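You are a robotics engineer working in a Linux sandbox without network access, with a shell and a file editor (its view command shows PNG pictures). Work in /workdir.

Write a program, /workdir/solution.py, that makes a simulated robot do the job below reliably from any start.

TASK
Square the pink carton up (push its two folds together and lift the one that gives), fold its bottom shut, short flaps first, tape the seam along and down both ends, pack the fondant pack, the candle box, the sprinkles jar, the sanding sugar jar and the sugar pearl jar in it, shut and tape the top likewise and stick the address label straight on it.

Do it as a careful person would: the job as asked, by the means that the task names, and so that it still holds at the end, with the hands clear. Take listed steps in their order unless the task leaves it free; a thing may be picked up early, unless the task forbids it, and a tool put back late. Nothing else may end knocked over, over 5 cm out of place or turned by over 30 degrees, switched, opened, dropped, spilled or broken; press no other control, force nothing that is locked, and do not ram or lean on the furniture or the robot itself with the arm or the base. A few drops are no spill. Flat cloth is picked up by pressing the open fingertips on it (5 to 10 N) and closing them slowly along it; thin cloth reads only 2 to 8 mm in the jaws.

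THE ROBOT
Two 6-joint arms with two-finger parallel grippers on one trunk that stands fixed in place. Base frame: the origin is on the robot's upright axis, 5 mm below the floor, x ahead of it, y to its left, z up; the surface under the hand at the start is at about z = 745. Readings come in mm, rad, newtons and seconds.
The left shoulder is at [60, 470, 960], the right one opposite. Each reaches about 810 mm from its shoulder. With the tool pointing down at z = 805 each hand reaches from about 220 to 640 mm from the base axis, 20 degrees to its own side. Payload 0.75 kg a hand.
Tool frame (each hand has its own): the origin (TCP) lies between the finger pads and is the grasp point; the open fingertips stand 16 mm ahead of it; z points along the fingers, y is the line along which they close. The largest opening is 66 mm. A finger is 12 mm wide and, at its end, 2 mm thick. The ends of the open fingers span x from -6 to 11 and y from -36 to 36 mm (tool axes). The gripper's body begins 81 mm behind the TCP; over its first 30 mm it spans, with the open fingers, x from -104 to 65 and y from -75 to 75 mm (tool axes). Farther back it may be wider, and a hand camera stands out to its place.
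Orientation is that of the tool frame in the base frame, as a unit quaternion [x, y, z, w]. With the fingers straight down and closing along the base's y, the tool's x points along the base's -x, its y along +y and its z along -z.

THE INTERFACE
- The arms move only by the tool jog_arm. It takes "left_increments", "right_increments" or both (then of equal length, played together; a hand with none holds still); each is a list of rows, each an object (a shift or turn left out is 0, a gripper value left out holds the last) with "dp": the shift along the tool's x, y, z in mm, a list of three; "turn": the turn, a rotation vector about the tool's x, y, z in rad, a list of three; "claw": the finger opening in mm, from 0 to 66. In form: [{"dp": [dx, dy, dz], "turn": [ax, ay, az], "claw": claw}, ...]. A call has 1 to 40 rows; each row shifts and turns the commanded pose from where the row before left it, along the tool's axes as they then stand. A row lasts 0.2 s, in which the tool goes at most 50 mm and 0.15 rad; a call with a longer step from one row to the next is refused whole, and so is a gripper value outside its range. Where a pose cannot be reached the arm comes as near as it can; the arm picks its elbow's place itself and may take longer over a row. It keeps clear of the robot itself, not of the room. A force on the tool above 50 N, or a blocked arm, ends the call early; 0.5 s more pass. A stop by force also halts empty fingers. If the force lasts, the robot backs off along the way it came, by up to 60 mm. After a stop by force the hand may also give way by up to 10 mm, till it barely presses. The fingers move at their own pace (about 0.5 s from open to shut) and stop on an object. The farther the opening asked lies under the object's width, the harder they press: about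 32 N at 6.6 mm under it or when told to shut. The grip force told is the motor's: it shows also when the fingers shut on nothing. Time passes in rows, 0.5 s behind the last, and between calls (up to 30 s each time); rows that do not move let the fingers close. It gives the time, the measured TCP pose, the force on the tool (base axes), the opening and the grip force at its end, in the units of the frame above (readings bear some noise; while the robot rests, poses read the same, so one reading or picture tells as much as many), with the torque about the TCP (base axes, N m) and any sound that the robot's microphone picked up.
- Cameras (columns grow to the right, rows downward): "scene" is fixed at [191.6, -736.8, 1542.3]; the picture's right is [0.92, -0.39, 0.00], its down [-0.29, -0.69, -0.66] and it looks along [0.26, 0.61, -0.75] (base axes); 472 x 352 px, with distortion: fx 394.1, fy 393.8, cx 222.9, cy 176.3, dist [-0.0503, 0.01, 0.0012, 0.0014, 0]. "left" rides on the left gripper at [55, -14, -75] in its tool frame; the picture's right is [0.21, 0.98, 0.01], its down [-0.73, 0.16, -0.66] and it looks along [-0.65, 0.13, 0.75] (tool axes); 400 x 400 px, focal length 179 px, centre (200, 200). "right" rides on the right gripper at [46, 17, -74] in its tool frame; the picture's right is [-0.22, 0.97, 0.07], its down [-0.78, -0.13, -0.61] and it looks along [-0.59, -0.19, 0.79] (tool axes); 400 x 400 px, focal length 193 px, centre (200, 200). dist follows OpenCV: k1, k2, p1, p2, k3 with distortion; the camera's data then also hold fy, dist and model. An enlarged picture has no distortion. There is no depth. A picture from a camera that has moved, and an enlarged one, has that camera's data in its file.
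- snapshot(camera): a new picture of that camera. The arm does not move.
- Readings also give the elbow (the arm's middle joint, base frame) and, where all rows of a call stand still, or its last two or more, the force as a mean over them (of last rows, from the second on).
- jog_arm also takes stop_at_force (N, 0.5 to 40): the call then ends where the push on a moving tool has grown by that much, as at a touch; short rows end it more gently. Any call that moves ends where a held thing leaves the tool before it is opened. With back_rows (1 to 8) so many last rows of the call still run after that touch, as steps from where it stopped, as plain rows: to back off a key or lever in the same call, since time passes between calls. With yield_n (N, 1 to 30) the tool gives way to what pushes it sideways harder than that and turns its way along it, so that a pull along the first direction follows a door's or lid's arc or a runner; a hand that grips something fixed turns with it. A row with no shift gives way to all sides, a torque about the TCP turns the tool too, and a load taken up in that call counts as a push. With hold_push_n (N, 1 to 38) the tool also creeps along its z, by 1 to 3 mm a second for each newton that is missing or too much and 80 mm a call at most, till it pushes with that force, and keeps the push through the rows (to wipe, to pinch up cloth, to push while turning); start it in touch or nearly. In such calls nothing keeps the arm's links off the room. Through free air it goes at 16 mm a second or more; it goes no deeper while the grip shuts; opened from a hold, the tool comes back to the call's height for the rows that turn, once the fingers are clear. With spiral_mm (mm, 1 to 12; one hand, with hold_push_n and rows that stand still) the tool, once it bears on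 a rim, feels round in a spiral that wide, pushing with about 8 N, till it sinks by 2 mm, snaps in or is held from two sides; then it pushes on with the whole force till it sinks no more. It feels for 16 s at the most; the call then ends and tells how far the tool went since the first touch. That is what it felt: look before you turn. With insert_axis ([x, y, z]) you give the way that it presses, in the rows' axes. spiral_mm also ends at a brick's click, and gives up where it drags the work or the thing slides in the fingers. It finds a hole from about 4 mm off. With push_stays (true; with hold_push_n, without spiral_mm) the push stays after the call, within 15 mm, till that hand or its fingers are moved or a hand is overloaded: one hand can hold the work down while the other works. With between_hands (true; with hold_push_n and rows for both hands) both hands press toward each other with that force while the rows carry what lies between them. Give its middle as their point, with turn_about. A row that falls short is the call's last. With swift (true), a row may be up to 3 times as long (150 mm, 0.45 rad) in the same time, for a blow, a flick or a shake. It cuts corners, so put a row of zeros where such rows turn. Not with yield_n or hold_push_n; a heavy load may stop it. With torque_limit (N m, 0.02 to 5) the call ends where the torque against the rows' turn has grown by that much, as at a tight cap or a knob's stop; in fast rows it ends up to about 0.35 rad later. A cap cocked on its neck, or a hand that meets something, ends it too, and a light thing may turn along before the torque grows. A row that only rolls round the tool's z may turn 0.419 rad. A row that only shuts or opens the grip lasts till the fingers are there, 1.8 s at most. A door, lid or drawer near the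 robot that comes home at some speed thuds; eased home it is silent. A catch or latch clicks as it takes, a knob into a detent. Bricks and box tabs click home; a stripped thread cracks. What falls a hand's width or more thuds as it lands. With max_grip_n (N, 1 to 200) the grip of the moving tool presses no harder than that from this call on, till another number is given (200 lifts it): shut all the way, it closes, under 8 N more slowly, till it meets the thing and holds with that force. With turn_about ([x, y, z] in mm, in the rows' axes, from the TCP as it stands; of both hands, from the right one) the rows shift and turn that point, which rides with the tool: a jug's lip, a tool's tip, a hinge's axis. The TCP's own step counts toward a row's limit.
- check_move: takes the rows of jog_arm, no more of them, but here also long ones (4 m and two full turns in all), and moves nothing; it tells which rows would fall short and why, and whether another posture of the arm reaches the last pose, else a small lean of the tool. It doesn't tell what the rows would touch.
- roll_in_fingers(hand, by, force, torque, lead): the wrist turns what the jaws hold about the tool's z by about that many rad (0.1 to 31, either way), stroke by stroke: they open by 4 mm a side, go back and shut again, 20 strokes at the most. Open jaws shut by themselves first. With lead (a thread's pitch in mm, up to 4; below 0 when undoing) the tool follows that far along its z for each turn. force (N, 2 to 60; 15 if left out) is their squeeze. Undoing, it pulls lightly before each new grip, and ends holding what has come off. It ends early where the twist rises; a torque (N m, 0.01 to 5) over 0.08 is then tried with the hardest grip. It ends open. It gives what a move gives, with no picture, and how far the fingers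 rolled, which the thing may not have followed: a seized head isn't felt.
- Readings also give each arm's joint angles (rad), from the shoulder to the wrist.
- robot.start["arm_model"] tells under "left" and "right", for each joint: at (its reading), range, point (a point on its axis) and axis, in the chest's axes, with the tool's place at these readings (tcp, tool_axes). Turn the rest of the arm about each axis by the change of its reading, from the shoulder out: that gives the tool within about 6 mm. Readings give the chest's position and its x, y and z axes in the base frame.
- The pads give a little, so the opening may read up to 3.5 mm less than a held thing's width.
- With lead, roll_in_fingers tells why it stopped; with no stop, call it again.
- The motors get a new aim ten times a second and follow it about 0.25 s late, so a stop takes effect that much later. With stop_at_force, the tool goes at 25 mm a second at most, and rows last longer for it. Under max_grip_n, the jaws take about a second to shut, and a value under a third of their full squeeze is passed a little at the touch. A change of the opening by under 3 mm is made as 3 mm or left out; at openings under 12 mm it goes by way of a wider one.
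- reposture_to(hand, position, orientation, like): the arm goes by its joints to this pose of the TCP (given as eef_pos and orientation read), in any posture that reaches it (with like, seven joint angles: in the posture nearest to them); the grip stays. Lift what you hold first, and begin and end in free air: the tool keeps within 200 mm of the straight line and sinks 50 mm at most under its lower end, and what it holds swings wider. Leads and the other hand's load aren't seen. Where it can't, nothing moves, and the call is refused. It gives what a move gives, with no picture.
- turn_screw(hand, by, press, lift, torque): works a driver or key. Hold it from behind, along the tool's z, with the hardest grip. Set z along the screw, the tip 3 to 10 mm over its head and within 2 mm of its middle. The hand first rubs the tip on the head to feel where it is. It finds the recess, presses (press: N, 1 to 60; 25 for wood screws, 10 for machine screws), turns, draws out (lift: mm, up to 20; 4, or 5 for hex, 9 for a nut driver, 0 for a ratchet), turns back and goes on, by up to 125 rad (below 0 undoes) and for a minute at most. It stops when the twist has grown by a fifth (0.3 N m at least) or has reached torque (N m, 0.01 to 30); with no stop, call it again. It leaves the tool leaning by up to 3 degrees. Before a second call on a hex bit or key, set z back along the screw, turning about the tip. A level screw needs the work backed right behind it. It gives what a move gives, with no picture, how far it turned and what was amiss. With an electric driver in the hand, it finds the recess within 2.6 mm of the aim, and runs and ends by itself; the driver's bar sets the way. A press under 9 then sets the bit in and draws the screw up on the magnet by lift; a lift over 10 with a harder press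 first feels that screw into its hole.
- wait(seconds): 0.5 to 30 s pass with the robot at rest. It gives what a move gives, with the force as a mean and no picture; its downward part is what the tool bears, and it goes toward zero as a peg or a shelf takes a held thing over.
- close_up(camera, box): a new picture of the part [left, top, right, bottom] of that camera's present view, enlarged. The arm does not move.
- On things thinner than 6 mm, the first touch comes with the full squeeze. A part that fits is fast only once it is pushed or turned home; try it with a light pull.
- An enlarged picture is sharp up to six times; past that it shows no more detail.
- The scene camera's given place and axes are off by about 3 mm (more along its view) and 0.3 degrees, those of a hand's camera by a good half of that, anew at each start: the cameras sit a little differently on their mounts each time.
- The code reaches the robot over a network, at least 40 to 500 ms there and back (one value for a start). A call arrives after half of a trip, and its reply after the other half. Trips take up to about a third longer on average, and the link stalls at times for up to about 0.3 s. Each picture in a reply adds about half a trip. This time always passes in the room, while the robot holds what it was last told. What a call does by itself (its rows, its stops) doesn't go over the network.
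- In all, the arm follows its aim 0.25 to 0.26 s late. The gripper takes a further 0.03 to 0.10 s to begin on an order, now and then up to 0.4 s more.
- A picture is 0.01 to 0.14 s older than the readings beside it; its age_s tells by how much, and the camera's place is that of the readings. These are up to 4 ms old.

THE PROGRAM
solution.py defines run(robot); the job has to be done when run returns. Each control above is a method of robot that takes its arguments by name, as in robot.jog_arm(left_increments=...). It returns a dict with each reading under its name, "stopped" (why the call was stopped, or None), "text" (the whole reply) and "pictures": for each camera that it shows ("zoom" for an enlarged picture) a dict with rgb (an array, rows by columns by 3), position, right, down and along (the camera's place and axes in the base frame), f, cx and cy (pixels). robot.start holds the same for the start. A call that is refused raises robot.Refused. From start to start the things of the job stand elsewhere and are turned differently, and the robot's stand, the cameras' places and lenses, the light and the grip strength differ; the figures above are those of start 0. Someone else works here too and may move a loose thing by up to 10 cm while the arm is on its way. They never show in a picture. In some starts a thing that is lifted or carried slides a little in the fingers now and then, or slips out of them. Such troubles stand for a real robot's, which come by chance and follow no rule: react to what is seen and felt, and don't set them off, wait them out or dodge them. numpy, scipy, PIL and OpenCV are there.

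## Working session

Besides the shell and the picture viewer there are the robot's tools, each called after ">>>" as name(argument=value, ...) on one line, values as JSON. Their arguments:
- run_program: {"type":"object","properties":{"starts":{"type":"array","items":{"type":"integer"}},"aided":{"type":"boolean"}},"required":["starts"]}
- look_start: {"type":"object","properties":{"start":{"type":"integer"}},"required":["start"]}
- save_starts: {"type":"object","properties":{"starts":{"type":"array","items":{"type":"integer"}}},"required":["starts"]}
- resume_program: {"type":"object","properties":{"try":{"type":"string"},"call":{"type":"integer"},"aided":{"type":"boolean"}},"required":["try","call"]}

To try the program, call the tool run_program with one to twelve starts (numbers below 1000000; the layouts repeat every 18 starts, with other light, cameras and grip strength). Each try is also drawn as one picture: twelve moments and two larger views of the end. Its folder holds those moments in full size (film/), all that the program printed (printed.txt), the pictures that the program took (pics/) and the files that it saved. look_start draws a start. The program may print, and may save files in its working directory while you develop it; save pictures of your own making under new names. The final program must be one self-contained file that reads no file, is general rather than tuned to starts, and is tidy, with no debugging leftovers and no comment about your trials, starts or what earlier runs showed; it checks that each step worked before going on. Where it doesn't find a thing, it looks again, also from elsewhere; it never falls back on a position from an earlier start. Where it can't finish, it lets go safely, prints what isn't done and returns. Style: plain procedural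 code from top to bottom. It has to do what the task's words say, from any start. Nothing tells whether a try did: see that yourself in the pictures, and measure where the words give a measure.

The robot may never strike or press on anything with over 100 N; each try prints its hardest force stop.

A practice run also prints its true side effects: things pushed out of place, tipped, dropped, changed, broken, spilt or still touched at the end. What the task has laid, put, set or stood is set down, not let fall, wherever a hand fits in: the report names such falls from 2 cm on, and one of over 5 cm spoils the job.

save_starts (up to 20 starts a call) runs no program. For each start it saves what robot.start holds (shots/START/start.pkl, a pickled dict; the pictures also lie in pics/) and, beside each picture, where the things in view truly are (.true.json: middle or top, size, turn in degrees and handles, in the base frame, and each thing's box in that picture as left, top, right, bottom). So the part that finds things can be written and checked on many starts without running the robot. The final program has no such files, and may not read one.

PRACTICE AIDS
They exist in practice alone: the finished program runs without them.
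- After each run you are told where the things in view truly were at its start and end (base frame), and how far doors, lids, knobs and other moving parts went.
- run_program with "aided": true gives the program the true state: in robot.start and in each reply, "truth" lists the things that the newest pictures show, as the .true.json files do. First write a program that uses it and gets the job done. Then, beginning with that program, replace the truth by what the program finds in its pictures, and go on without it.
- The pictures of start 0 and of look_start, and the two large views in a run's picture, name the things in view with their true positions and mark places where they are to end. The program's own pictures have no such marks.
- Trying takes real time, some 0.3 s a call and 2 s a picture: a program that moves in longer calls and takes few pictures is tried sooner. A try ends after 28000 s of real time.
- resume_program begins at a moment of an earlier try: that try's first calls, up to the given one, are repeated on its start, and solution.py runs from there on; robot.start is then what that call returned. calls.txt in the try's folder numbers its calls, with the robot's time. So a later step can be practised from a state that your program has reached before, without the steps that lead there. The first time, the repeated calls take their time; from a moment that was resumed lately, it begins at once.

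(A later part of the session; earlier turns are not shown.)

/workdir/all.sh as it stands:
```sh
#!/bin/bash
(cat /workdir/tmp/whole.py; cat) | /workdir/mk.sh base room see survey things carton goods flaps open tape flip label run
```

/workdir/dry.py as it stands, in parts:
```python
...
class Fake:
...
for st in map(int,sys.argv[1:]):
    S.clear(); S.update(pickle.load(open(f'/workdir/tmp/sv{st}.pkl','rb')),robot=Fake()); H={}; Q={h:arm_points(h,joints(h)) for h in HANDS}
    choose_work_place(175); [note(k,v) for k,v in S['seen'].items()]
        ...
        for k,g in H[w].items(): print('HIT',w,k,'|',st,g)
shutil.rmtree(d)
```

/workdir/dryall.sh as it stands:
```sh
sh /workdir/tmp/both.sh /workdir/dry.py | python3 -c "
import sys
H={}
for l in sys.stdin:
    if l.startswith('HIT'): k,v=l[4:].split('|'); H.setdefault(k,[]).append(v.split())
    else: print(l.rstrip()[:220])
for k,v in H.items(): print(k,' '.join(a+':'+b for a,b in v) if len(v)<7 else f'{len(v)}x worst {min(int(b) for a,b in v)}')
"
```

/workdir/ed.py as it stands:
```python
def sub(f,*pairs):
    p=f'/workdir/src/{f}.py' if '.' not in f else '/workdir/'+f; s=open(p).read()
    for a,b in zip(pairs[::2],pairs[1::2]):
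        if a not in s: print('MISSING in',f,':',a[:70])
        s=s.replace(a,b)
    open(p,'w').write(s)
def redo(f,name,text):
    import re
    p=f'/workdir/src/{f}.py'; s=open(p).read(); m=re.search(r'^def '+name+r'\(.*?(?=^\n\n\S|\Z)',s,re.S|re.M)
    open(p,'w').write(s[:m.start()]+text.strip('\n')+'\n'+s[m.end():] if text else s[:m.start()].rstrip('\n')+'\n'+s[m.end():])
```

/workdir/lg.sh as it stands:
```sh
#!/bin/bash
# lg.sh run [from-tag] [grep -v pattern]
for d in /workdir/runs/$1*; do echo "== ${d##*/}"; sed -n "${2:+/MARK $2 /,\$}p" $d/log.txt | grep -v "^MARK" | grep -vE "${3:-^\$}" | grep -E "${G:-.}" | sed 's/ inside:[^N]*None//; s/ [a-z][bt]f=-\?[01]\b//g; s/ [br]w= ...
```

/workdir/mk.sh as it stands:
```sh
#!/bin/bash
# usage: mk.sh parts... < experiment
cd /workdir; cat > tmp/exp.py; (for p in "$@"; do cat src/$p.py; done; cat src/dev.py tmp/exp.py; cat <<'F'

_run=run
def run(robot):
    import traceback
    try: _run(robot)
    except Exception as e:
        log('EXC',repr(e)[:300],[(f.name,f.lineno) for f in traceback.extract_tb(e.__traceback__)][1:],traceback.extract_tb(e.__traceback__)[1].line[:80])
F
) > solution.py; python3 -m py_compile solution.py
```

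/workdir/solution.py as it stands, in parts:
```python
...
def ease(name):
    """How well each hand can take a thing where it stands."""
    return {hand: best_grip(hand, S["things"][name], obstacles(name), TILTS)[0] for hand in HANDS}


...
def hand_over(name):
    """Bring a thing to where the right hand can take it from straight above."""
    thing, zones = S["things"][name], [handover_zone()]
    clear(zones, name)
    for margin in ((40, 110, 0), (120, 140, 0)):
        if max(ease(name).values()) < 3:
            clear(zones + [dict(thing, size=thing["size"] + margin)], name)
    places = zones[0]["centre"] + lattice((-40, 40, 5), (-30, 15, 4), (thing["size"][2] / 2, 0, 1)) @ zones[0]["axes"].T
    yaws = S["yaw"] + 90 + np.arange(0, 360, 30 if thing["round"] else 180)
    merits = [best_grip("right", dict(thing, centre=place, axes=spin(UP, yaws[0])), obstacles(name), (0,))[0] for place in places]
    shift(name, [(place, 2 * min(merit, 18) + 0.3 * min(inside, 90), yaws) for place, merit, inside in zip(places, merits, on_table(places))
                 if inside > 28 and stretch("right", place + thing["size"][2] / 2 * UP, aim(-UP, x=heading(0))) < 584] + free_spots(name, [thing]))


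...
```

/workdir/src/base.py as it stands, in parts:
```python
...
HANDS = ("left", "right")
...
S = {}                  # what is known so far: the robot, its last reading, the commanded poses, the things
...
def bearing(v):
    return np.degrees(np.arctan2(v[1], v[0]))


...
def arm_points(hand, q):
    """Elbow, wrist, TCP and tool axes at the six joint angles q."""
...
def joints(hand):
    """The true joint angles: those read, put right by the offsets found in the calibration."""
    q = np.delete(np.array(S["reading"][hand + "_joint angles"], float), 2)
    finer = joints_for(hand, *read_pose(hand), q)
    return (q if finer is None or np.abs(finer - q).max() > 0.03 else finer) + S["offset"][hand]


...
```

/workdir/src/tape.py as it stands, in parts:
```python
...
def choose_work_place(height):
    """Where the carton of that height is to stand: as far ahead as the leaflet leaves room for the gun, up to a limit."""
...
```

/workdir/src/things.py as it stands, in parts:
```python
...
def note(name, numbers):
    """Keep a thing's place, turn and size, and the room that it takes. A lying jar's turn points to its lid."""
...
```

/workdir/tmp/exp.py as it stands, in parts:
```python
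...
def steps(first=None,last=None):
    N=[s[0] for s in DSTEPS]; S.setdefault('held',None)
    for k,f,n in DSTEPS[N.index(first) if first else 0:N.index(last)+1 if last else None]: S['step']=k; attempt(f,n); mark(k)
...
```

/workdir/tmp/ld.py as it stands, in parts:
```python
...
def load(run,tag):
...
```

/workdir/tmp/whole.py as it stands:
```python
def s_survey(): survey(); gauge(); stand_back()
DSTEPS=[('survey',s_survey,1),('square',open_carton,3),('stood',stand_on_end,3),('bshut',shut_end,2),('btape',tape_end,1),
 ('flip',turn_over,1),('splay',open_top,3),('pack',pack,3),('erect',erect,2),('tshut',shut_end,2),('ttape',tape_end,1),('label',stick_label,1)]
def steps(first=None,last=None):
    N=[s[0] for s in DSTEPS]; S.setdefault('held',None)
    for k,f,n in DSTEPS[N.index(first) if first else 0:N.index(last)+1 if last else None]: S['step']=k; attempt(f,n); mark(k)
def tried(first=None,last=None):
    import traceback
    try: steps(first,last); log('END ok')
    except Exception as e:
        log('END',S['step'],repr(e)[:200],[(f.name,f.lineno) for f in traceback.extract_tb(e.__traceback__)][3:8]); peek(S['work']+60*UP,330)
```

```bash
cd /workdir && cat > tmp/d8.py <<'E'
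import sys
sys.argv=['dry.py']
src=open('/workdir/dry.py').read().replace('shutil.rmtree(d)','')
exec(src)
st=8
S.clear(); S.update(pickle.load(open(f'/workdir/tmp/sv{st}.pkl','rb')),robot=Fake()); H={}; Q={h:arm_points(h,joints(h)) for h in HANDS}
choose_work_place(175); [note(k,v) for k,v in S['seen'].items()]
_c=clear
def clear(zones,but=None):
    if but:
        print('clear',[(z['centre'].round(),z['size'].round()) for z in zones],ease(but))
        for k,t in S['things'].items(): print('  ',k,t['centre'].round(),round(bearing(t['axes'][:,0])),t['size'].round())
        if len(zones)>1 and zones[1]['size'][0]>170: raise SystemExit
    _c(zones,but)
try: steps(None,'pack')
except Failed: pass
E
python3 -W ignore tmp/d8.py | head -40
```

```text
clear [(array([340.,  20., 740.]), array([120., 100., 200.]))] {'left': np.float64(-7.528425527989025), 'right': -1000}
   leaflet [ 769. -353.  870.] 4 [ 10. 420. 297.]
   label [586. -22. 777.] -25 [142. 120.  75.]
   gun [ 520. -687.  769.] -40 [112. 112.  58.]
   handle [ 401. -623.  769.] -40 [122.  22.  30.]
   roller [ 535. -767.  769.] -40 [105.  45.  58.]
   fondant pack [444. 220. 757.] -30 [74. 46. 34.]
   candle box [328.  94. 752.] 73 [84. 44. 25.]
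   red jar [396. 171. 777.] -30 [46. 46. 75.]
   blue jar [322. 196. 777.] -60 [47. 47. 74.]
   white jar [475. 134. 777.] -90 [48. 48. 74.]
clear [(array([340.,  20., 740.]), array([120., 100., 200.])), (array([444., 220., 757.]), array([114., 156.,  34.]))] {'left': np.float64(-7.528425527989025), 'right': -1000}
   leaflet [ 769. -353.  870.] 4 [ 10. 420. 297.]
   label [586. -22. 777.] -25 [142. 120.  75.]
   gun [ 520. -687.  769.] -40 [112. 112.  58.]
   handle [ 401. -623.  769.] -40 [122.  22.  30.]
   roller [ 535. -767.  769.] -40 [105.  45.  58.]
   fondant pack [444. 220. 757.] -30 [74. 46. 34.]
   candle box [567. 196. 752.] -30 [84. 44. 25.]
   red jar [396. 171. 777.] -30 [46. 46. 75.]
   blue jar [322. 196. 777.] -60 [47. 47. 74.]
   white jar [475. 134. 777.] -90 [48. 48. 74.]
clear [(array([340.,  20., 740.]), array([120., 100., 200.])), (array([444., 220., 757.]), array([194., 186.,  34.]))] {'left': np.float64(-7.528425527989025), 'right': -1000}
   leaflet [ 769. -353.  870.] 4 [ 10. 420. 297.]
   label [586. -22. 777.] -25 [142. 120.  75.]
   gun [ 520. -687.  769.] -40 [112. 112.  58.]
   handle [ 401. -623.  769.] -40 [122.  22.  30.]
   roller [ 535. -767.  769.] -40 [105.  45.  58.]
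   fondant pack [444. 220. 757.] -30 [74. 46. 34.]
   candle box [567. 196. 752.] -30 [84. 44. 25.]
   red jar [396. 171. 777.] -30 [46. 46. 75.]
   blue jar [322. 196. 777.] -60 [47. 47. 74.]
   white jar [475. 134. 777.] -90 [48. 48. 74.]
```

```bash
cd /workdir && cat > tmp/e.py <<'E'
from ed import *
sub('goods','((40, 110, 0), (120, 140, 0))','((40, 110, 200), (120, 140, 200))')
E
PYTHONPATH=. python3 tmp/e.py; echo "def run(robot): dev_begin(robot); tried()" | ./all.sh; sh dryall.sh 2>&1 | grep -v "platform\|hold_seam"
```

```text
10 WORK [ 355. -165.  744.] -10.5
pack:pick l label  1:-8
splay:splay l q5  10:-1
pack:pick r carton  11:-2
pack:put l blue jar  16:0
```

>>> run_program(starts=[2,15,16,10,5,1,3,8], aided=true)

```text
start 2: the program ran to its end; ended at 1698 s after 1051 calls; force stops 0; side effects: none; picture: runs/131_start2/film.png
truly, at the start (base frame, mm): pink carton middle [354.0, -135.0, 741.0], turned -96.0 degrees; fondant pack middle [385.0, 251.0, 756.0], turned -107.0 degrees; pink carton inside top [309.0, -130.0, 818.0], turned -96.0 degrees; candle box middle [335.0, 92.0, 752.0], turned -175.0 degrees; sprinkles jar middle [454.0, 344.0, 773.0], turned 17.0 degrees; sanding sugar jar middle [473.0, 228.0, 773.0], turned 97.0 degrees; sugar pearl jar middle [448.0, 120.0, 773.0], turned -7.0 degrees; address label middle [573.0, 160.0, 815.0], turned -107.0 degrees; pink carton left wall middle [357.0, -100.0, 748.0], turned to 2.0 degrees (shut 90.0, open 0.0); pink carton left bottom flap middle [272.0, -91.0, 748.0], turned to 0.0 degrees (shut 90.0, open 0.0); label feeder middle [598.0, 152.0, 777.0], turned -107.0 degrees; pink carton left top flap middle [442.0, -108.0, 748.0], turned to 0.0 degrees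 (shut 90.0, open 0.0); pink carton front bottom flap middle [265.0, -126.0, 741.0], turned to 0.0 degrees (shut 90.0, open 0.0); pink carton front top flap middle [442.0, -143.0, 741.0], turned to 0.0 degrees (shut 90.0, open 0.0); pink carton back wall middle [339.0, -284.0, 751.0], turned to 178.0 degrees (shut 90.0, open 0.0); pink carton back bottom flap middle [250.0, -275.0, 751.0], turned to 0.0 degrees (shut 90.0, open 0.0)
truly, at the end (base frame, mm): pink carton middle [401.0, -248.0, 792.0], turned 162.0 degrees; address label middle [436.0, -162.0, 845.0], turned -107.0 degrees; pink carton front top flap middle [413.0, -212.0, 843.0], turned to 90.2 degrees (shut 90.0, open 0.0); pink carton right top flap middle [355.0, -152.0, 839.0], turned to 90.0 degrees (shut 90.0, open 0.0); pink carton back top flap middle [437.0, -138.0, 843.0], turned to 90.3 degrees (shut 90.0, open 0.0); pink carton right wall middle [319.0, -140.0, 792.0], turned to 89.5 degrees (shut 90.0, open 0.0); pink carton back wall middle [449.0, -102.0, 792.0], turned to 90.5 degrees (shut 90.0, open 0.0); pink carton left top flap middle [495.0, -199.0, 839.0], turned to 90.0 degrees (shut 90.0, open 0.0); label feeder middle [599.0, 156.0, 777.0], turned -110.0 degrees; blue tape gun middle [472.0, -529.0, 769.0], turned -39.0 degrees; pink carton left wall middle [531.0, -210.0, 792.0], turned to 89.5 degrees (shut 90.0, open 0.0)
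truly, parts that move: pink carton left wall turns from 90 (shut) to 0 (open) degrees: 2 at the start, 2 to 131.5 on the way, 89.5 at the end; pink carton left bottom flap turns from 90 (shut) to 0 (open) degrees: 0 at the start, -3.1 to 103.8 on the way, 89.7 at the end; pink carton left top flap turns from 90 (shut) to 0 (open) degrees: 0 at the start, -95.7 to 107.8 on the way, 90 at the end; pink carton front bottom flap turns from 90 (shut) to 0 (open) degrees: 0 at the start, -5.5 to 90.4 on the way, 90 at the end; pink carton front top flap turns from 90 (shut) to 0 (open) degrees: 0 at the start, -98 to 90.3 on the way, 90.2 at the end; pink carton back wall turns from 90 (shut) to 0 (open) degrees: 178 at the start, 48.5 to 178 on the way, 90.5 at the end; pink carton back bottom flap turns from 90 (shut) to 0 (open) degrees: 0 at the start, -1.5 to 90.3 on the way, 90 at the end; pink carton back top flap turns from 90 (shut) to 0 (open) degrees: 0 at the start, -113.1 to 90.3 on the way, 90.3 at the end

start 15: the program ran to its end; ended at 1144 s after 670 calls; force stops 0; side effects: none; picture: runs/131_start15/film.png
truly, at the start (base frame, mm): fondant pack middle [389.0, 227.0, 749.0], turned 123.0 degrees; pink carton inside top [442.0, -212.0, 811.0], turned -107.0 degrees; candle box middle [366.0, 110.0, 744.0], turned 145.0 degrees; sprinkles jar middle [599.0, 181.0, 768.0], turned -33.0 degrees; sanding sugar jar middle [572.0, -87.0, 768.0], turned 169.0 degrees; sugar pearl jar middle [514.0, -95.0, 768.0], turned -19.0 degrees; address label middle [595.0, 52.0, 807.0], turned -94.0 degrees; label feeder middle [621.0, 50.0, 770.0], turned -94.0 degrees; pink carton left bottom flap middle [413.0, -166.0, 741.0],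 turned to 0.0 degrees (shut 90.0, open 0.0); pink carton front bottom flap middle [400.0, -199.0, 734.0], turned to 0.0 degrees (shut 90.0, open 0.0); pink carton back bottom flap middle [356.0, -342.0, 743.0], turned to 0.0 degrees (shut 90.0, open 0.0); pink carton left wall middle [495.0, -191.0, 741.0], turned to 2.0 degrees (shut 90.0, open 0.0); pink carton back wall middle [441.0, -368.0, 743.0], turned to 178.0 degrees (shut 90.0, open 0.0); pink carton left top flap middle [576.0, -216.0, 741.0], turned to 0.0 degrees (shut 90.0, open 0.0); pink carton front top flap middle [570.0, -250.0, 734.0], turned to 0.0 degrees (shut 90.0, open 0.0); pink carton back top flap middle [526.0, -394.0, 743.0], turned to 0.0 degrees (shut 90.0, open 0.0)
truly, at the end (base frame, mm): pink carton middle [413.0, -243.0, 785.0], turned 167.0 degrees; address label middle [441.0, -142.0, 837.0], turned -102.0 degrees; pink carton front top flap middle [422.0, -206.0, 835.0], turned to 90.2 degrees (shut 90.0, open 0.0); pink carton right top flap middle [357.0, -151.0, 831.0], turned to 90.0 degrees (shut 90.0, open 0.0); pink carton back top flap middle [435.0, -129.0, 835.0], turned to 90.3 degrees (shut 90.0, open 0.0); pink carton back wall middle [444.0, -92.0, 785.0], turned to 91.4 degrees (shut 90.0, open 0.0); pink carton right wall middle [320.0, -143.0, 785.0], turned to 88.6 degrees (shut 90.0, open 0.0); pink carton left top flap middle [500.0, -184.0, 831.0], turned to 90.0 degrees (shut 90.0, open 0.0); label feeder middle [621.0, 50.0, 770.0], turned -94.0 degrees; pink carton left wall middle [538.0, -192.0, 785.0], turned to 88.6 degrees (shut 90.0, open 0.0); blue tape gun middle [473.0, -621.0, 761.0], turned 19.0 degrees
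truly, parts that move: pink carton left bottom flap turns from 90 (shut) to 0 (open) degrees: 0 at the start, -0.2 to 104.3 on the way, 89.7 at the end; pink carton front bottom flap turns from 90 (shut) to 0 (open) degrees: 0 at the start, -1.4 to 90.3 on the way, 90 at the end; pink carton back bottom flap turns from 90 (shut) to 0 (open) degrees: 0 at the start, -2.7 to 90.3 on the way, 90 at the end; pink carton left wall turns from 90 (shut) to 0 (open) degrees: 2 at the start, 2 to 135 on the way, 88.6 at the end; pink carton back wall turns from 90 (shut) to 0 (open) degrees: 178 at the start, 45 to 178 on the way, 91.4 at the end; pink carton left top flap turns from 90 (shut) to 0 (open) degrees: 0 at the start, -93.3 to 105.6 on the way, 90 at the end; pink carton front top flap turns from 90 (shut) to 0 (open) degrees: 0 at the start, -103.3 to 90.3 on the way, 90.2 at the end; pink carton back top flap turns from 90 (shut) to 0 (open) degrees: 0 at the start, -107.4 to 90.3 on the way, 90.3 at the end

start 16: the program ran to its end; ended at 469 s after 279 calls; force stops 0; side effects: none; picture: runs/131_start16/film.png
truly, at the start (base frame, mm): pink carton middle [411.0, -195.0, 749.0], turned -95.0 degrees; fondant pack middle [431.0, 40.0, 764.0], turned -167.0 degrees; pink carton inside top [367.0, -191.0, 826.0], turned -95.0 degrees; candle box middle [553.0, 25.0, 759.0], turned 20.0 degrees; sprinkles jar middle [324.0, 0.0, 781.0], turned 46.0 degrees; sanding sugar jar middle [340.0, 153.0, 781.0], turned -125.0 degrees; sugar pearl jar middle [424.0, 273.0, 781.0], turned -120.0 degrees; address label middle [548.0, 162.0, 822.0], turned -95.0 degrees; pink carton left bottom flap middle [330.0, -152.0, 755.0], turned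 to 0.0 degrees (shut 90.0, open 0.0); pink carton left wall middle [414.0, -160.0, 755.0], turned to 2.0 degrees (shut 90.0, open 0.0); pink carton front bottom flap middle [323.0, -187.0, 749.0], turned to 0.0 degrees (shut 90.0, open 0.0); pink carton left top flap middle [499.0, -167.0, 755.0], turned to 0.0 degrees (shut 90.0, open 0.0); pink carton front top flap middle [500.0, -203.0, 749.0], turned to 0.0 degrees (shut 90.0, open 0.0); pink carton back bottom flap middle [309.0, -336.0, 758.0], turned to 0.0 degrees (shut 90.0, open 0.0); pink carton back wall middle [398.0, -344.0, 758.0], turned to 178.0 degrees (shut 90.0, open 0.0); label feeder middle [574.0, 160.0, 785.0], turned -95.0 degrees
truly, at the end (base frame, mm): pink carton middle [285.0, -124.0, 874.0], turned -17.0 degrees; fondant pack middle [426.0, 172.0, 764.0], turned 180.0 degrees; pink carton inside top [307.0, -50.0, 918.0], turned -17.0 degrees; candle box middle [544.0, 22.0, 759.0], turned 18.0 degrees; sugar pearl jar middle [424.0, 273.0, 781.0], turned -120.0 degrees; address label middle [548.0, 162.0, 822.0], turned -95.0 degrees; pink carton back bottom flap middle [321.0, -6.0, 947.0], turned to 53.2 degrees (shut 90.0, open 0.0); pink carton back wall middle [330.0, 23.0, 874.0], turned to 90.3 degrees (shut 90.0, open 0.0); pink carton left bottom flap middle [237.0, -29.0, 922.0], turned to 87.3 degrees (shut 90.0, open 0.0); pink carton right bottom flap middle [378.0, -71.0, 922.0], turned to 88.1 degrees (shut 90.0, open 0.0); pink carton front bottom flap middle [294.0, -95.0, 948.0], turned to 52.2 degrees (shut 90.0, open 0.0); pink carton left wall middle [200.0, -18.0, 874.0], turned to 89.7 degrees (shut 90.0, open 0.0); pink carton back top flap middle [330.0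, 23.0, 785.0], turned to 1.1 degrees (shut 90.0, open 0.0); pink carton right wall middle [415.0, -82.0, 874.0], turned to 89.7 degrees (shut 90.0, open 0.0); pink carton left top flap middle [200.0, -18.0, 789.0], turned to -0.0 degrees (shut 90.0, open 0.0); pink carton right top flap middle [414.0, -82.0, 789.0], turned to 1.3 degrees (shut 90.0, open 0.0)
truly, parts that move: pink carton left bottom flap turns from 90 (shut) to 0 (open) degrees: 0 at the start, -0.8 to 108.7 on the way, 87.3 at the end; pink carton left wall turns from 90 (shut) to 0 (open) degrees: 2 at the start, 2 to 135 on the way, 89.7 at the end; pink carton front bottom flap turns from 90 (shut) to 0 (open) degrees: 0 at the start, -1.4 to 90.3 on the way, 52.2 at the end; pink carton left top flap turns from 90 (shut) to 0 (open) degrees: 0 at the start, 0 to 0 on the way, -0 at the end; pink carton front top flap turns from 90 (shut) to 0 (open) degrees: 0 at the start, -2.3 to 3.1 on the way, -0.9 at the end; pink carton back bottom flap turns from 90 (shut) to 0 (open) degrees: 0 at the start, -1.3 to 90.3 on the way, 53.2 at the end; pink carton back wall turns from 90 (shut) to 0 (open) degrees: 178 at the start, 45 to 178 on the way, 90.3 at the end; pink carton right bottom flap turns from 90 (shut) to 0 (open) degrees: -0 at the start, -0 to 157.1 on the way, 88.1 at the end

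start 10: the program ran to its end; ended at 1319 s after 611 calls; force stops 0; side effects: none; picture: runs/131_start10/film.png
truly, at the start (base frame, mm): pink carton middle [330.0, -201.0, 743.0], turned -78.0 degrees; fondant pack middle [323.0, 197.0, 757.0], turned 49.0 degrees; pink carton inside top [287.0, -211.0, 819.0], turned -78.0 degrees; candle box middle [306.0, 61.0, 753.0], turned -154.0 degrees; sprinkles jar middle [407.0, -33.0, 778.0], turned 4.0 degrees; sanding sugar jar middle [307.0, -49.0, 778.0], turned -102.0 degrees; sugar pearl jar middle [388.0, 42.0, 778.0], turned 39.0 degrees; address label middle [443.0, 152.0, 816.0], turned -95.0 degrees; pink carton back top flap middle [449.0, -329.0, 752.0], turned to 0.0 degrees (shut 90.0, open 0.0); pink carton right top flap middle [453.0, -364.0, 745.0], turned to -0.0 degrees (shut 90.0, open 0.0); label feeder middle [469.0, 150.0, 778.0], turned -95.0 degrees; pink carton back wall middle [362.0, -348.0, 752.0], turned to 178.0 degrees (shut 90.0, open 0.0); pink carton right wall middle [370.0, -382.0, 745.0], turned to 2.0 degrees (shut 90.0, open 0.0); pink carton back bottom flap middle [275.0, -367.0, 752.0], turned to 0.0 degrees (shut 90.0, open 0.0); pink carton right bottom flap middle [287.0, -400.0, 745.0], turned to -0.0 degrees (shut 90.0, open 0.0); leaflet middle [656.0, -181.0, 874.0], turned -81.0 degrees
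truly, at the end (base frame, mm): pink carton middle [331.0, -226.0, 793.0], turned 161.0 degrees; candle box middle [350.0, -164.0, 789.0], turned -108.0 degrees; sprinkles jar middle [402.0, -205.0, 785.0], turned 60.0 degrees; sanding sugar jar middle [423.0, -136.0, 785.0], turned -60.0 degrees; address label middle [443.0, 152.0, 816.0], turned -95.0 degrees; pink carton front top flap middle [329.0, -232.0, 882.0], turned to -9.8 degrees (shut 90.0, open 0.0); pink carton back top flap middle [383.0, -59.0, 876.0], turned to -33.2 degrees (shut 90.0, open 0.0); label feeder middle [469.0, 150.0, 778.0], turned -95.0 degrees; pink carton right top flap middle [276.0, -125.0, 864.0], turned to 51.4 degrees (shut 90.0, open 0.0); pink carton left top flap middle [427.0, -180.0, 858.0], turned to 61.9 degrees (shut 90.0, open 0.0); pink carton back wall middle [376.0, -79.0, 793.0], turned to 92.5 degrees (shut 90.0, open 0.0); pink carton right wall middle [248.0, -116.0, 793.0], turned to 87.5 degrees (shut 90.0, open 0.0); pink carton front bottom flap middle [344.0, -190.0, 743.0], turned to 90.0 degrees (shut 90.0, open 0.0); pink carton left wall middle [459.0, -190.0, 793.0], turned to 87.5 degrees (shut 90.0, open 0.0); blue tape gun middle [392.0, -633.0, 770.0], turned 54.0 degrees
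truly, parts that move: pink carton back top flap turns from 90 (shut) to 0 (open) degrees: 0 at the start, -106.8 to 8.8 on the way, -33.2 at the end; pink carton right top flap turns from 90 (shut) to 0 (open) degrees: -0 at the start, -94.1 to 90 on the way, 51.4 at the end; pink carton back wall turns from 90 (shut) to 0 (open) degrees: 178 at the start, 45 to 178 on the way, 92.5 at the end; pink carton right wall turns from 90 (shut) to 0 (open) degrees: 2 at the start, 2 to 135 on the way, 87.5 at the end; pink carton back bottom flap turns from 90 (shut) to 0 (open) degrees: 0 at the start, -1.4 to 90.3 on the way, 90 at the end; pink carton right bottom flap turns from 90 (shut) to 0 (open) degrees: -0 at the start, -0 to 156.5 on the way, 89.7 at the end; pink carton front bottom flap turns from 90 (shut) to 0 (open) degrees: 0 at the start, -1.5 to 90.4 on the way, 90 at the end; pink carton left bottom flap turns from 90 (shut) to 0 (open) degrees: 0 at the start, -0.3 to 104.6 on the way, 89.7 at the end

start 5: the program ran to its end; ended at 1236 s after 622 calls; force stops 0; side effects: none; picture: runs/131_start5/film.png
truly, at the start (base frame, mm): fondant pack middle [351.0, 80.0, 756.0], turned 67.0 degrees; pink carton inside top [488.0, -233.0, 820.0], turned -129.0 degrees; candle box middle [327.0, -70.0, 753.0], turned -95.0 degrees; sprinkles jar middle [473.0, -67.0, 778.0], turned -144.0 degrees; sanding sugar jar middle [361.0, 177.0, 778.0], turned -167.0 degrees; sugar pearl jar middle [435.0, 39.0, 778.0], turned 125.0 degrees; address label middle [580.0, -49.0, 817.0], turned -101.0 degrees; pink carton back wall middle [428.0, -378.0, 752.0], turned to 178.0 degrees (shut 90.0, open 0.0); pink carton right wall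 middle [406.0, -405.0, 746.0], turned to 2.0 degrees (shut 90.0, open 0.0); pink carton back bottom flap middle [359.0, -322.0, 752.0], turned to 0.0 degrees (shut 90.0, open 0.0); pink carton back top flap middle [498.0, -434.0, 752.0], turned to 0.0 degrees (shut 90.0, open 0.0); pink carton right bottom flap middle [340.0, -352.0, 746.0], turned to -0.0 degrees (shut 90.0, open 0.0); pink carton right top flap middle [472.0, -458.0, 746.0], turned to -0.0 degrees (shut 90.0, open 0.0); pink carton front bottom flap middle [454.0, -205.0, 743.0], turned to 0.0 degrees (shut 90.0, open 0.0); pink carton left wall middle [545.0, -234.0, 750.0], turned to 2.0 degrees (shut 90.0, open 0.0); pink carton front top flap middle [592.0, -317.0, 743.0], turned to 0.0 degrees (shut 90.0, open 0.0)
truly, at the end (base frame, mm): pink carton middle [414.0, -204.0, 794.0], turned 147.0 degrees; address label middle [580.0, -49.0, 817.0], turned -101.0 degrees; pink carton front top flap middle [411.0, -207.0, 883.0], turned to -6.1 degrees (shut 90.0, open 0.0); pink carton right top flap middle [390.0, -99.0, 860.0], turned to 58.9 degrees (shut 90.0, open 0.0); pink carton back top flap middle [514.0, -59.0, 876.0], turned to -35.6 degrees (shut 90.0, open 0.0); pink carton right wall middle [364.0, -80.0, 794.0], turned to 92.3 degrees (shut 90.0, open 0.0); pink carton back wall middle [502.0, -78.0, 794.0], turned to 87.7 degrees (shut 90.0, open 0.0); pink carton left top flap middle [524.0, -182.0, 859.0], turned to 61.7 degrees (shut 90.0, open 0.0); pink carton front bottom flap middle [434.0, -172.0, 743.0], turned to 90.0 degrees (shut 90.0, open 0.0); pink carton left wall middle [552.0, -201.0, 794.0], turned to 92.3 degrees (shut 90.0, open 0.0); label feeder middle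 [606.0, -54.0, 779.0], turned -101.0 degrees; blue tape gun middle [462.0, -617.0, 771.0], turned -21.0 degrees
truly, parts that move: pink carton back wall turns from 90 (shut) to 0 (open) degrees: 178 at the start, 45 to 178 on the way, 87.7 at the end; pink carton right wall turns from 90 (shut) to 0 (open) degrees: 2 at the start, 2 to 135 on the way, 92.3 at the end; pink carton back bottom flap turns from 90 (shut) to 0 (open) degrees: 0 at the start, -2.7 to 90.3 on the way, 90 at the end; pink carton back top flap turns from 90 (shut) to 0 (open) degrees: 0 at the start, -109.1 to 0.7 on the way, -35.6 at the end; pink carton right bottom flap turns from 90 (shut) to 0 (open) degrees: -0 at the start, -0 to 158.5 on the way, 89.7 at the end; pink carton right top flap turns from 90 (shut) to 0 (open) degrees: -0 at the start, -99.8 to 104.3 on the way, 58.9 at the end; pink carton front bottom flap turns from 90 (shut) to 0 (open) degrees: 0 at the start, -1.4 to 90.4 on the way, 90 at the end; pink carton left wall turns from 90 (shut) to 0 (open) degrees: 2 at the start, 2 to 135 on the way, 92.3 at the end

start 1: the program ran to its end; ended at 1235 s after 691 calls; force stops 0; side effects: none; picture: runs/131_start1/film.png
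truly, at the start (base frame, mm): pink carton middle [431.0, -185.0, 736.0], turned -88.0 degrees; fondant pack middle [353.0, 140.0, 750.0], turned -71.0 degrees; pink carton inside top [387.0, -186.0, 812.0], turned -88.0 degrees; candle box middle [511.0, 8.0, 747.0], turned 154.0 degrees; sprinkles jar middle [305.0, -38.0, 768.0], turned 50.0 degrees; sanding sugar jar middle [304.0, 281.0, 768.0], turned -28.0 degrees; sugar pearl jar middle [390.0, 57.0, 768.0], turned 79.0 degrees; address label middle [454.0, 171.0, 809.0], turned -67.0 degrees; label feeder middle [478.0, 181.0, 771.0], turned -67.0 degrees; pink carton left bottom flap middle [345.0, -153.0, 742.0], turned to 0.0 degrees (shut 90.0, open 0.0); pink carton front bottom flap middle [343.0, -188.0, 736.0], turned to 0.0 degrees (shut 90.0, open 0.0); pink carton left wall middle [430.0, -150.0, 742.0], turned to 2.0 degrees (shut 90.0, open 0.0); pink carton back bottom flap middle [348.0, -338.0, 745.0], turned to 0.0 degrees (shut 90.0, open 0.0); pink carton left top flap middle [515.0, -146.0, 742.0], turned to 0.0 degrees (shut 90.0, open 0.0); pink carton back wall middle [437.0, -335.0, 745.0], turned to 178.0 degrees (shut 90.0, open 0.0); pink carton front top flap middle [520.0, -181.0, 736.0], turned to 0.0 degrees (shut 90.0, open 0.0)
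truly, at the end (base frame, mm): pink carton middle [399.0, -245.0, 786.0], turned 166.0 degrees; address label middle [424.0, -151.0, 839.0], turned -105.0 degrees; label feeder middle [478.0, 181.0, 771.0], turned -67.0 degrees; pink carton front top flap middle [409.0, -208.0, 837.0], turned to 90.2 degrees (shut 90.0, open 0.0); pink carton right top flap middle [348.0, -153.0, 833.0], turned to 90.0 degrees (shut 90.0, open 0.0); pink carton back top flap middle [430.0, -134.0, 837.0], turned to 90.3 degrees (shut 90.0, open 0.0); pink carton back wall middle [440.0, -97.0, 786.0], turned to 89.1 degrees (shut 90.0, open 0.0); pink carton right wall middle [311.0, -143.0, 786.0], turned to 90.9 degrees (shut 90.0, open 0.0); pink carton left top flap middle [491.0, -188.0, 833.0], turned to 90.0 degrees (shut 90.0, open 0.0); pink carton left wall middle [528.0, -198.0, 786.0], turned to 90.9 degrees (shut 90.0, open 0.0)
truly, parts that move: pink carton left bottom flap turns from 90 (shut) to 0 (open) degrees: 0 at the start, -2.4 to 104.3 on the way, 89.7 at the end; pink carton front bottom flap turns from 90 (shut) to 0 (open) degrees: 0 at the start, -1.5 to 90.4 on the way, 90 at the end; pink carton left wall turns from 90 (shut) to 0 (open) degrees: 2 at the start, 2 to 135 on the way, 90.9 at the end; pink carton back bottom flap turns from 90 (shut) to 0 (open) degrees: 0 at the start, 0 to 90.4 on the way, 90 at the end; pink carton left top flap turns from 90 (shut) to 0 (open) degrees: 0 at the start, -94.3 to 107.8 on the way, 90 at the end; pink carton back wall turns from 90 (shut) to 0 (open) degrees: 178 at the start, 45 to 178 on the way, 89.1 at the end; pink carton front top flap turns from 90 (shut) to 0 (open) degrees: 0 at the start, -99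 to 90.3 on the way, 90.2 at the end; pink carton right bottom flap turns from 90 (shut) to 0 (open) degrees: -0 at the start, -0 to 157.9 on the way, 89.7 at the end

start 3: the program ran to its end; ended at 1486 s after 958 calls; force stops 0; side effects: none; picture: runs/131_start3/film.png
truly, at the start (base frame, mm): pink carton middle [387.0, -174.0, 737.0], turned -60.0 degrees; fondant pack middle [299.0, 43.0, 752.0], turned 70.0 degrees; pink carton inside top [348.0, -196.0, 814.0], turned -60.0 degrees; candle box middle [336.0, 198.0, 748.0], turned -94.0 degrees; sprinkles jar middle [394.0, 181.0, 772.0], turned 176.0 degrees; sanding sugar jar middle [403.0, 18.0, 772.0], turned 20.0 degrees; sugar pearl jar middle [532.0, -29.0, 772.0], turned 3.0 degrees; address label middle [538.0, 110.0, 811.0], turned -71.0 degrees; pink carton left bottom flap middle [296.0, -186.0, 744.0], turned to 0.0 degrees (shut 90.0, open 0.0); pink carton left wall middle [369.0, -143.0, 744.0], turned to 2.0 degrees (shut 90.0, open 0.0); pink carton front bottom flap middle [310.0, -218.0, 737.0], turned to 0.0 degrees (shut 90.0, open 0.0); label feeder middle [562.0, 119.0, 773.0], turned -71.0 degrees; pink carton left top flap middle [443.0, -101.0, 744.0], turned to 0.0 degrees (shut 90.0, open 0.0); pink carton front top flap middle [464.0, -129.0, 737.0], turned to 0.0 degrees (shut 90.0, open 0.0); pink carton back bottom flap middle [385.0, -348.0, 747.0], turned to 0.0 degrees (shut 90.0, open 0.0); pink carton back wall middle [462.0, -304.0, 747.0], turned to 178.0 degrees (shut 90.0, open 0.0)
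truly, at the end (base frame, mm): pink carton middle [396.0, -300.0, 788.0], turned 165.0 degrees; fondant pack middle [409.0, -232.0, 755.0], turned 75.0 degrees; pink carton inside top [416.0, -226.0, 743.0], turned 165.0 degrees; candle box middle [411.0, -236.0, 784.0], turned -104.0 degrees; sprinkles jar middle [468.0, -270.0, 779.0], turned 149.0 degrees; sanding sugar jar middle [481.0, -203.0, 779.0], turned -83.0 degrees; sugar pearl jar middle [532.0, -29.0, 772.0], turned 3.0 degrees; address label middle [538.0, 111.0, 811.0], turned -70.0 degrees; pink carton front top flap middle [389.0, -329.0, 863.0], turned to -51.3 degrees (shut 90.0, open 0.0); pink carton right top flap middle [277.0, -190.0, 860.0], turned to -48.7 degrees (shut 90.0, open 0.0); pink carton right wall middle [305.0, -196.0, 788.0], turned to 87.4 degrees (shut 90.0, open 0.0); pink carton right bottom flap middle [342.0, -204.0, 741.0], turned to 89.9 degrees (shut 90.0, open 0.0); pink carton front bottom flap middle [406.0, -263.0, 738.0], turned to 90.2 degrees (shut 90.0, open 0.0); pink carton left top flap middle [547.0, -259.0, 863.0], turned to -43.1 degrees (shut 90.0, open 0.0); pink carton back top flap middle [437.0, -119.0, 860.0], turned to -56.1 degrees (shut 90.0, open 0.0); pink carton back wall middle [429.0, -150.0, 788.0], turned to 92.6 degrees (shut 90.0, open 0.0)
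truly, parts that move: pink carton left bottom flap turns from 90 (shut) to 0 (open) degrees: 0 at the start, -1 to 104.7 on the way, 89.8 at the end; pink carton left wall turns from 90 (shut) to 0 (open) degrees: 2 at the start, 2 to 135 on the way, 87.4 at the end; pink carton front bottom flap turns from 90 (shut) to 0 (open) degrees: 0 at the start, -6.3 to 90.3 on the way, 90.2 at the end; pink carton left top flap turns from 90 (shut) to 0 (open) degrees: 0 at the start, -87.6 to 0 on the way, -43.1 at the end; pink carton front top flap turns from 90 (shut) to 0 (open) degrees: 0 at the start, -102.1 to 2.5 on the way, -51.3 at the end; pink carton back bottom flap turns from 90 (shut) to 0 (open) degrees: 0 at the start, -2.1 to 90.3 on the way, 90.2 at the end; pink carton back wall turns from 90 (shut) to 0 (open) degrees: 178 at the start, 45 to 178 on the way, 92.6 at the end; pink carton right bottom flap turns from 90 (shut) to 0 (open) degrees: -0 at the start, -0 to 156.5 on the way, 89.9 at the end

start 8: the program ran to its end; ended at 1381 s after 742 calls; force stops 0; side effects: none; picture: runs/131_start8/film.png
truly, at the start (base frame, mm): pink carton middle [528.0, -277.0, 745.0], turned -98.0 degrees; fondant pack middle [339.0, -40.0, 760.0], turned -94.0 degrees; pink carton inside top [484.0, -271.0, 821.0], turned -98.0 degrees; candle box middle [327.0, 94.0, 755.0], turned 73.0 degrees; sprinkles jar middle [426.0, 39.0, 780.0], turned 176.0 degrees; sanding sugar jar middle [406.0, -61.0, 780.0], turned -87.0 degrees; sugar pearl jar middle [475.0, 134.0, 780.0], turned 33.0 degrees; address label middle [574.0, -16.0, 818.0], turned -116.0 degrees; pink carton left bottom flap middle [448.0, -231.0, 751.0], turned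 to 0.0 degrees (shut 90.0, open 0.0); pink carton front bottom flap middle [440.0, -265.0, 745.0], turned to 0.0 degrees (shut 90.0, open 0.0); pink carton back bottom flap middle [419.0, -413.0, 754.0], turned to 0.0 degrees (shut 90.0, open 0.0); pink carton left wall middle [533.0, -242.0, 751.0], turned to 2.0 degrees (shut 90.0, open 0.0); pink carton back wall middle [507.0, -426.0, 754.0], turned to 178.0 degrees (shut 90.0, open 0.0); pink carton left top flap middle [617.0, -254.0, 751.0], turned to 0.0 degrees (shut 90.0, open 0.0); pink carton front top flap middle [616.0, -289.0, 745.0], turned to 0.0 degrees (shut 90.0, open 0.0); pink carton back top flap middle [595.0, -438.0, 754.0], turned to 0.0 degrees (shut 90.0, open 0.0)
truly, at the end (base frame, mm): pink carton middle [407.0, -250.0, 795.0], turned 164.0 degrees; address label middle [440.0, -151.0, 848.0], turned -105.0 degrees; pink carton front top flap middle [417.0, -213.0, 846.0], turned to 90.2 degrees (shut 90.0, open 0.0); pink carton right top flap middle [355.0, -155.0, 842.0], turned to 90.0 degrees (shut 90.0, open 0.0); pink carton back top flap middle [434.0, -138.0, 846.0], turned to 90.3 degrees (shut 90.0, open 0.0); pink carton right wall middle [318.0, -145.0, 795.0], turned to 88.4 degrees (shut 90.0, open 0.0); pink carton back wall middle [445.0, -101.0, 795.0], turned to 91.6 degrees (shut 90.0, open 0.0); pink carton left top flap middle [496.0, -196.0, 842.0], turned to 90.0 degrees (shut 90.0, open 0.0); label feeder middle [597.0, -27.0, 780.0], turned -116.0 degrees; pink carton left wall middle [533.0, -206.0, 795.0], turned to 88.4 degrees (shut 90.0, open 0.0)
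truly, parts that move: pink carton left bottom flap turns from 90 (shut) to 0 (open) degrees: 0 at the start, -0.5 to 103.8 on the way, 89.7 at the end; pink carton front bottom flap turns from 90 (shut) to 0 (open) degrees: 0 at the start, -1.5 to 90.3 on the way, 90 at the end; pink carton back bottom flap turns from 90 (shut) to 0 (open) degrees: 0 at the start, -2 to 90.3 on the way, 90 at the end; pink carton left wall turns from 90 (shut) to 0 (open) degrees: 2 at the start, 2 to 135 on the way, 88.4 at the end; pink carton back wall turns from 90 (shut) to 0 (open) degrees: 178 at the start, 45 to 178 on the way, 91.6 at the end; pink carton left top flap turns from 90 (shut) to 0 (open) degrees: 0 at the start, -92.1 to 103.2 on the way, 90 at the end; pink carton front top flap turns from 90 (shut) to 0 (open) degrees: 0 at the start, -102.6 to 90.3 on the way, 90.2 at the end; pink carton back top flap turns from 90 (shut) to 0 (open) degrees: 0 at the start, -109.9 to 90.3 on the way, 90.3 at the end
```

```bash
cd /workdir; G="END|EXC|RETRY|stopped|thud|tape \[|label at" W=250 ./lg.sh 131
```

```text
== 131_start1
 [134] stopped in row 7 (right hand): the held thing left the tool; the commanded pose is now the measured one
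tape [1.0, 1.0, 1.0, 1.0]
tape [1.0, 1.0, 1.0, 1.0]
label at [1 20] [74 112] -0.734527587890625
END ok
survey=37 square=102 stood=116 far=138 fork=142 right=146 out=148 bshut=154 pre=185 anchor=214 cut=240 btape=254 flip=272 splay=325 fondant=391 candle=427 red=459 blue=491 white=523 pack=524 erect=538 far=549 fork=554 right=558 out=562 tshut=568 pre=598 anchor=625 cut=647 ttape=659 label=691 
== 131_start10
tape [1.0, 1.0, 1.0, 1.0]
RETRY shut_end Stopped('a hand was out of reach')
RETRY shut_end Stopped('a hand was out of reach')
END tshut Stopped('a hand was out of reach') [('shut_end', 1440), ('fold_near_flap', 1383), ('move', 296)]
survey=38 square=121 stood=136 far=165 fork=169 right=173 out=175 bshut=181 pre=211 anchor=237 cut=251 btape=263 flip=280 splay=340 fondant=418 candle=452 red=485 blue=517 white=550 pack=552 erect=566 far=577 far=599 
== 131_start15
tape [1.0, 1.0, 1.0, 1.0]
tape [1.0, 1.0, 1.0, 1.0]
label at [7 27] [112 73] 0.7073193788528442
END ok
survey=37 square=138 stood=151 far=178 fork=182 right=186 out=188 bshut=194 pre=224 anchor=243 cut=256 btape=270 flip=287 splay=346 fondant=387 candle=422 red=454 blue=487 white=519 pack=520 erect=534 far=545 fork=550 right=554 out=558 tshut=564 pre=595 anchor=614 cut=627 ttape=639 label=670 
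== 131_start16
 [187] heard: thud | stopped in row 3 (right hand): the held thing left the tool; the commanded pose is now the measured one
tape [0.02, 0.0, 0.31, 0.33]
RETRY tape_end Failed('the carton does not stand as it should')
END btape Failed('the carton does not stand as it should') [('tape_end', 1869), ('hold_shut', 1450), ('hold_seam', 1428), ('locate_carton', 990)]
survey=37 square=102 stood=115 far=142 fork=146 right=150 out=152 bshut=158 pre=190 anchor=219 cut=245 
== 131_start2
RETRY open_carton Failed('the flat carton could not be slid into reach')
tape [1.0, 1.0, 1.0, 1.0]
tape [1.0, 1.0, 1.0, 0.0]
tape [1.0, 1.0, 1.0, 1.0]
label at [7 15] [113 74] 1.3639274835586548
END ok
survey=38 square=365 stood=378 far=414 fork=418 right=422 out=424 bshut=430 pre=461 anchor=483 cut=505 btape=517 flip=536 splay=588 fondant=631 candle=666 red=699 blue=732 white=764 pack=765 erect=794 far=805 fork=810 right=814 out=818 tshut=824 pre=854 anchor=884 cut=908 pre=956 anchor=981 cut=1007 ttape=1020 label=1051 
== 131_start3
tape [1.0, 1.0, 1.0, 1.0]
RETRY pack Failed('the white jar could not be packed')
RETRY pack Failed('the white jar could not be packed')
RETRY pack Failed('the white jar could not be packed')
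END pack Failed('the white jar could not be packed') [('pack', 1222), ('pack_one', 1217)]
survey=37 square=114 stood=127 far=162 fork=166 right=170 out=172 bshut=178 pre=208 anchor=235 cut=251 btape=263 flip=281 splay=339 fondant=381 candle=439 red=471 blue=504 
== 131_start5
tape [1.0, 1.0, 1.0, 1.0]
RETRY shut_end Failed('the short flaps did not stay under the long ones')
RETRY shut_end Failed('the short flaps did not stay under the long ones')
END tshut Failed('the short flaps did not stay under the long ones') [('shut_end', 1442), ('fold_left_flap', 1411)]
survey=37 square=132 stood=145 far=172 fork=176 right=180 out=182 bshut=188 pre=220 anchor=243 cut=259 btape=271 flip=288 splay=355 fondant=397 candle=431 red=464 blue=496 white=530 pack=531 erect=545 far=556 fork=561 right=565 out=569 far=598 fork=603 right=607 out=611 
== 131_start8
tape [1.0, 1.0, 1.0, 1.0]
 [435] stopped in row 4 (left hand): the held thing left the tool; the commanded pose is now the measured one
tape [1.0, 1.0, 1.0, 1.0]
label at [9 28] [112 74] 1.1934894323349
END ok
survey=38 square=117 stood=132 far=160 fork=164 right=168 out=170 bshut=176 pre=208 anchor=231 cut=257 btape=270 flip=287 splay=331 fondant=386 candle=420 red=500 blue=533 white=565 pack=567 erect=581 far=592 fork=597 right=601 out=605 tshut=611 pre=642 anchor=673 cut=698 ttape=710 label=742 
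```

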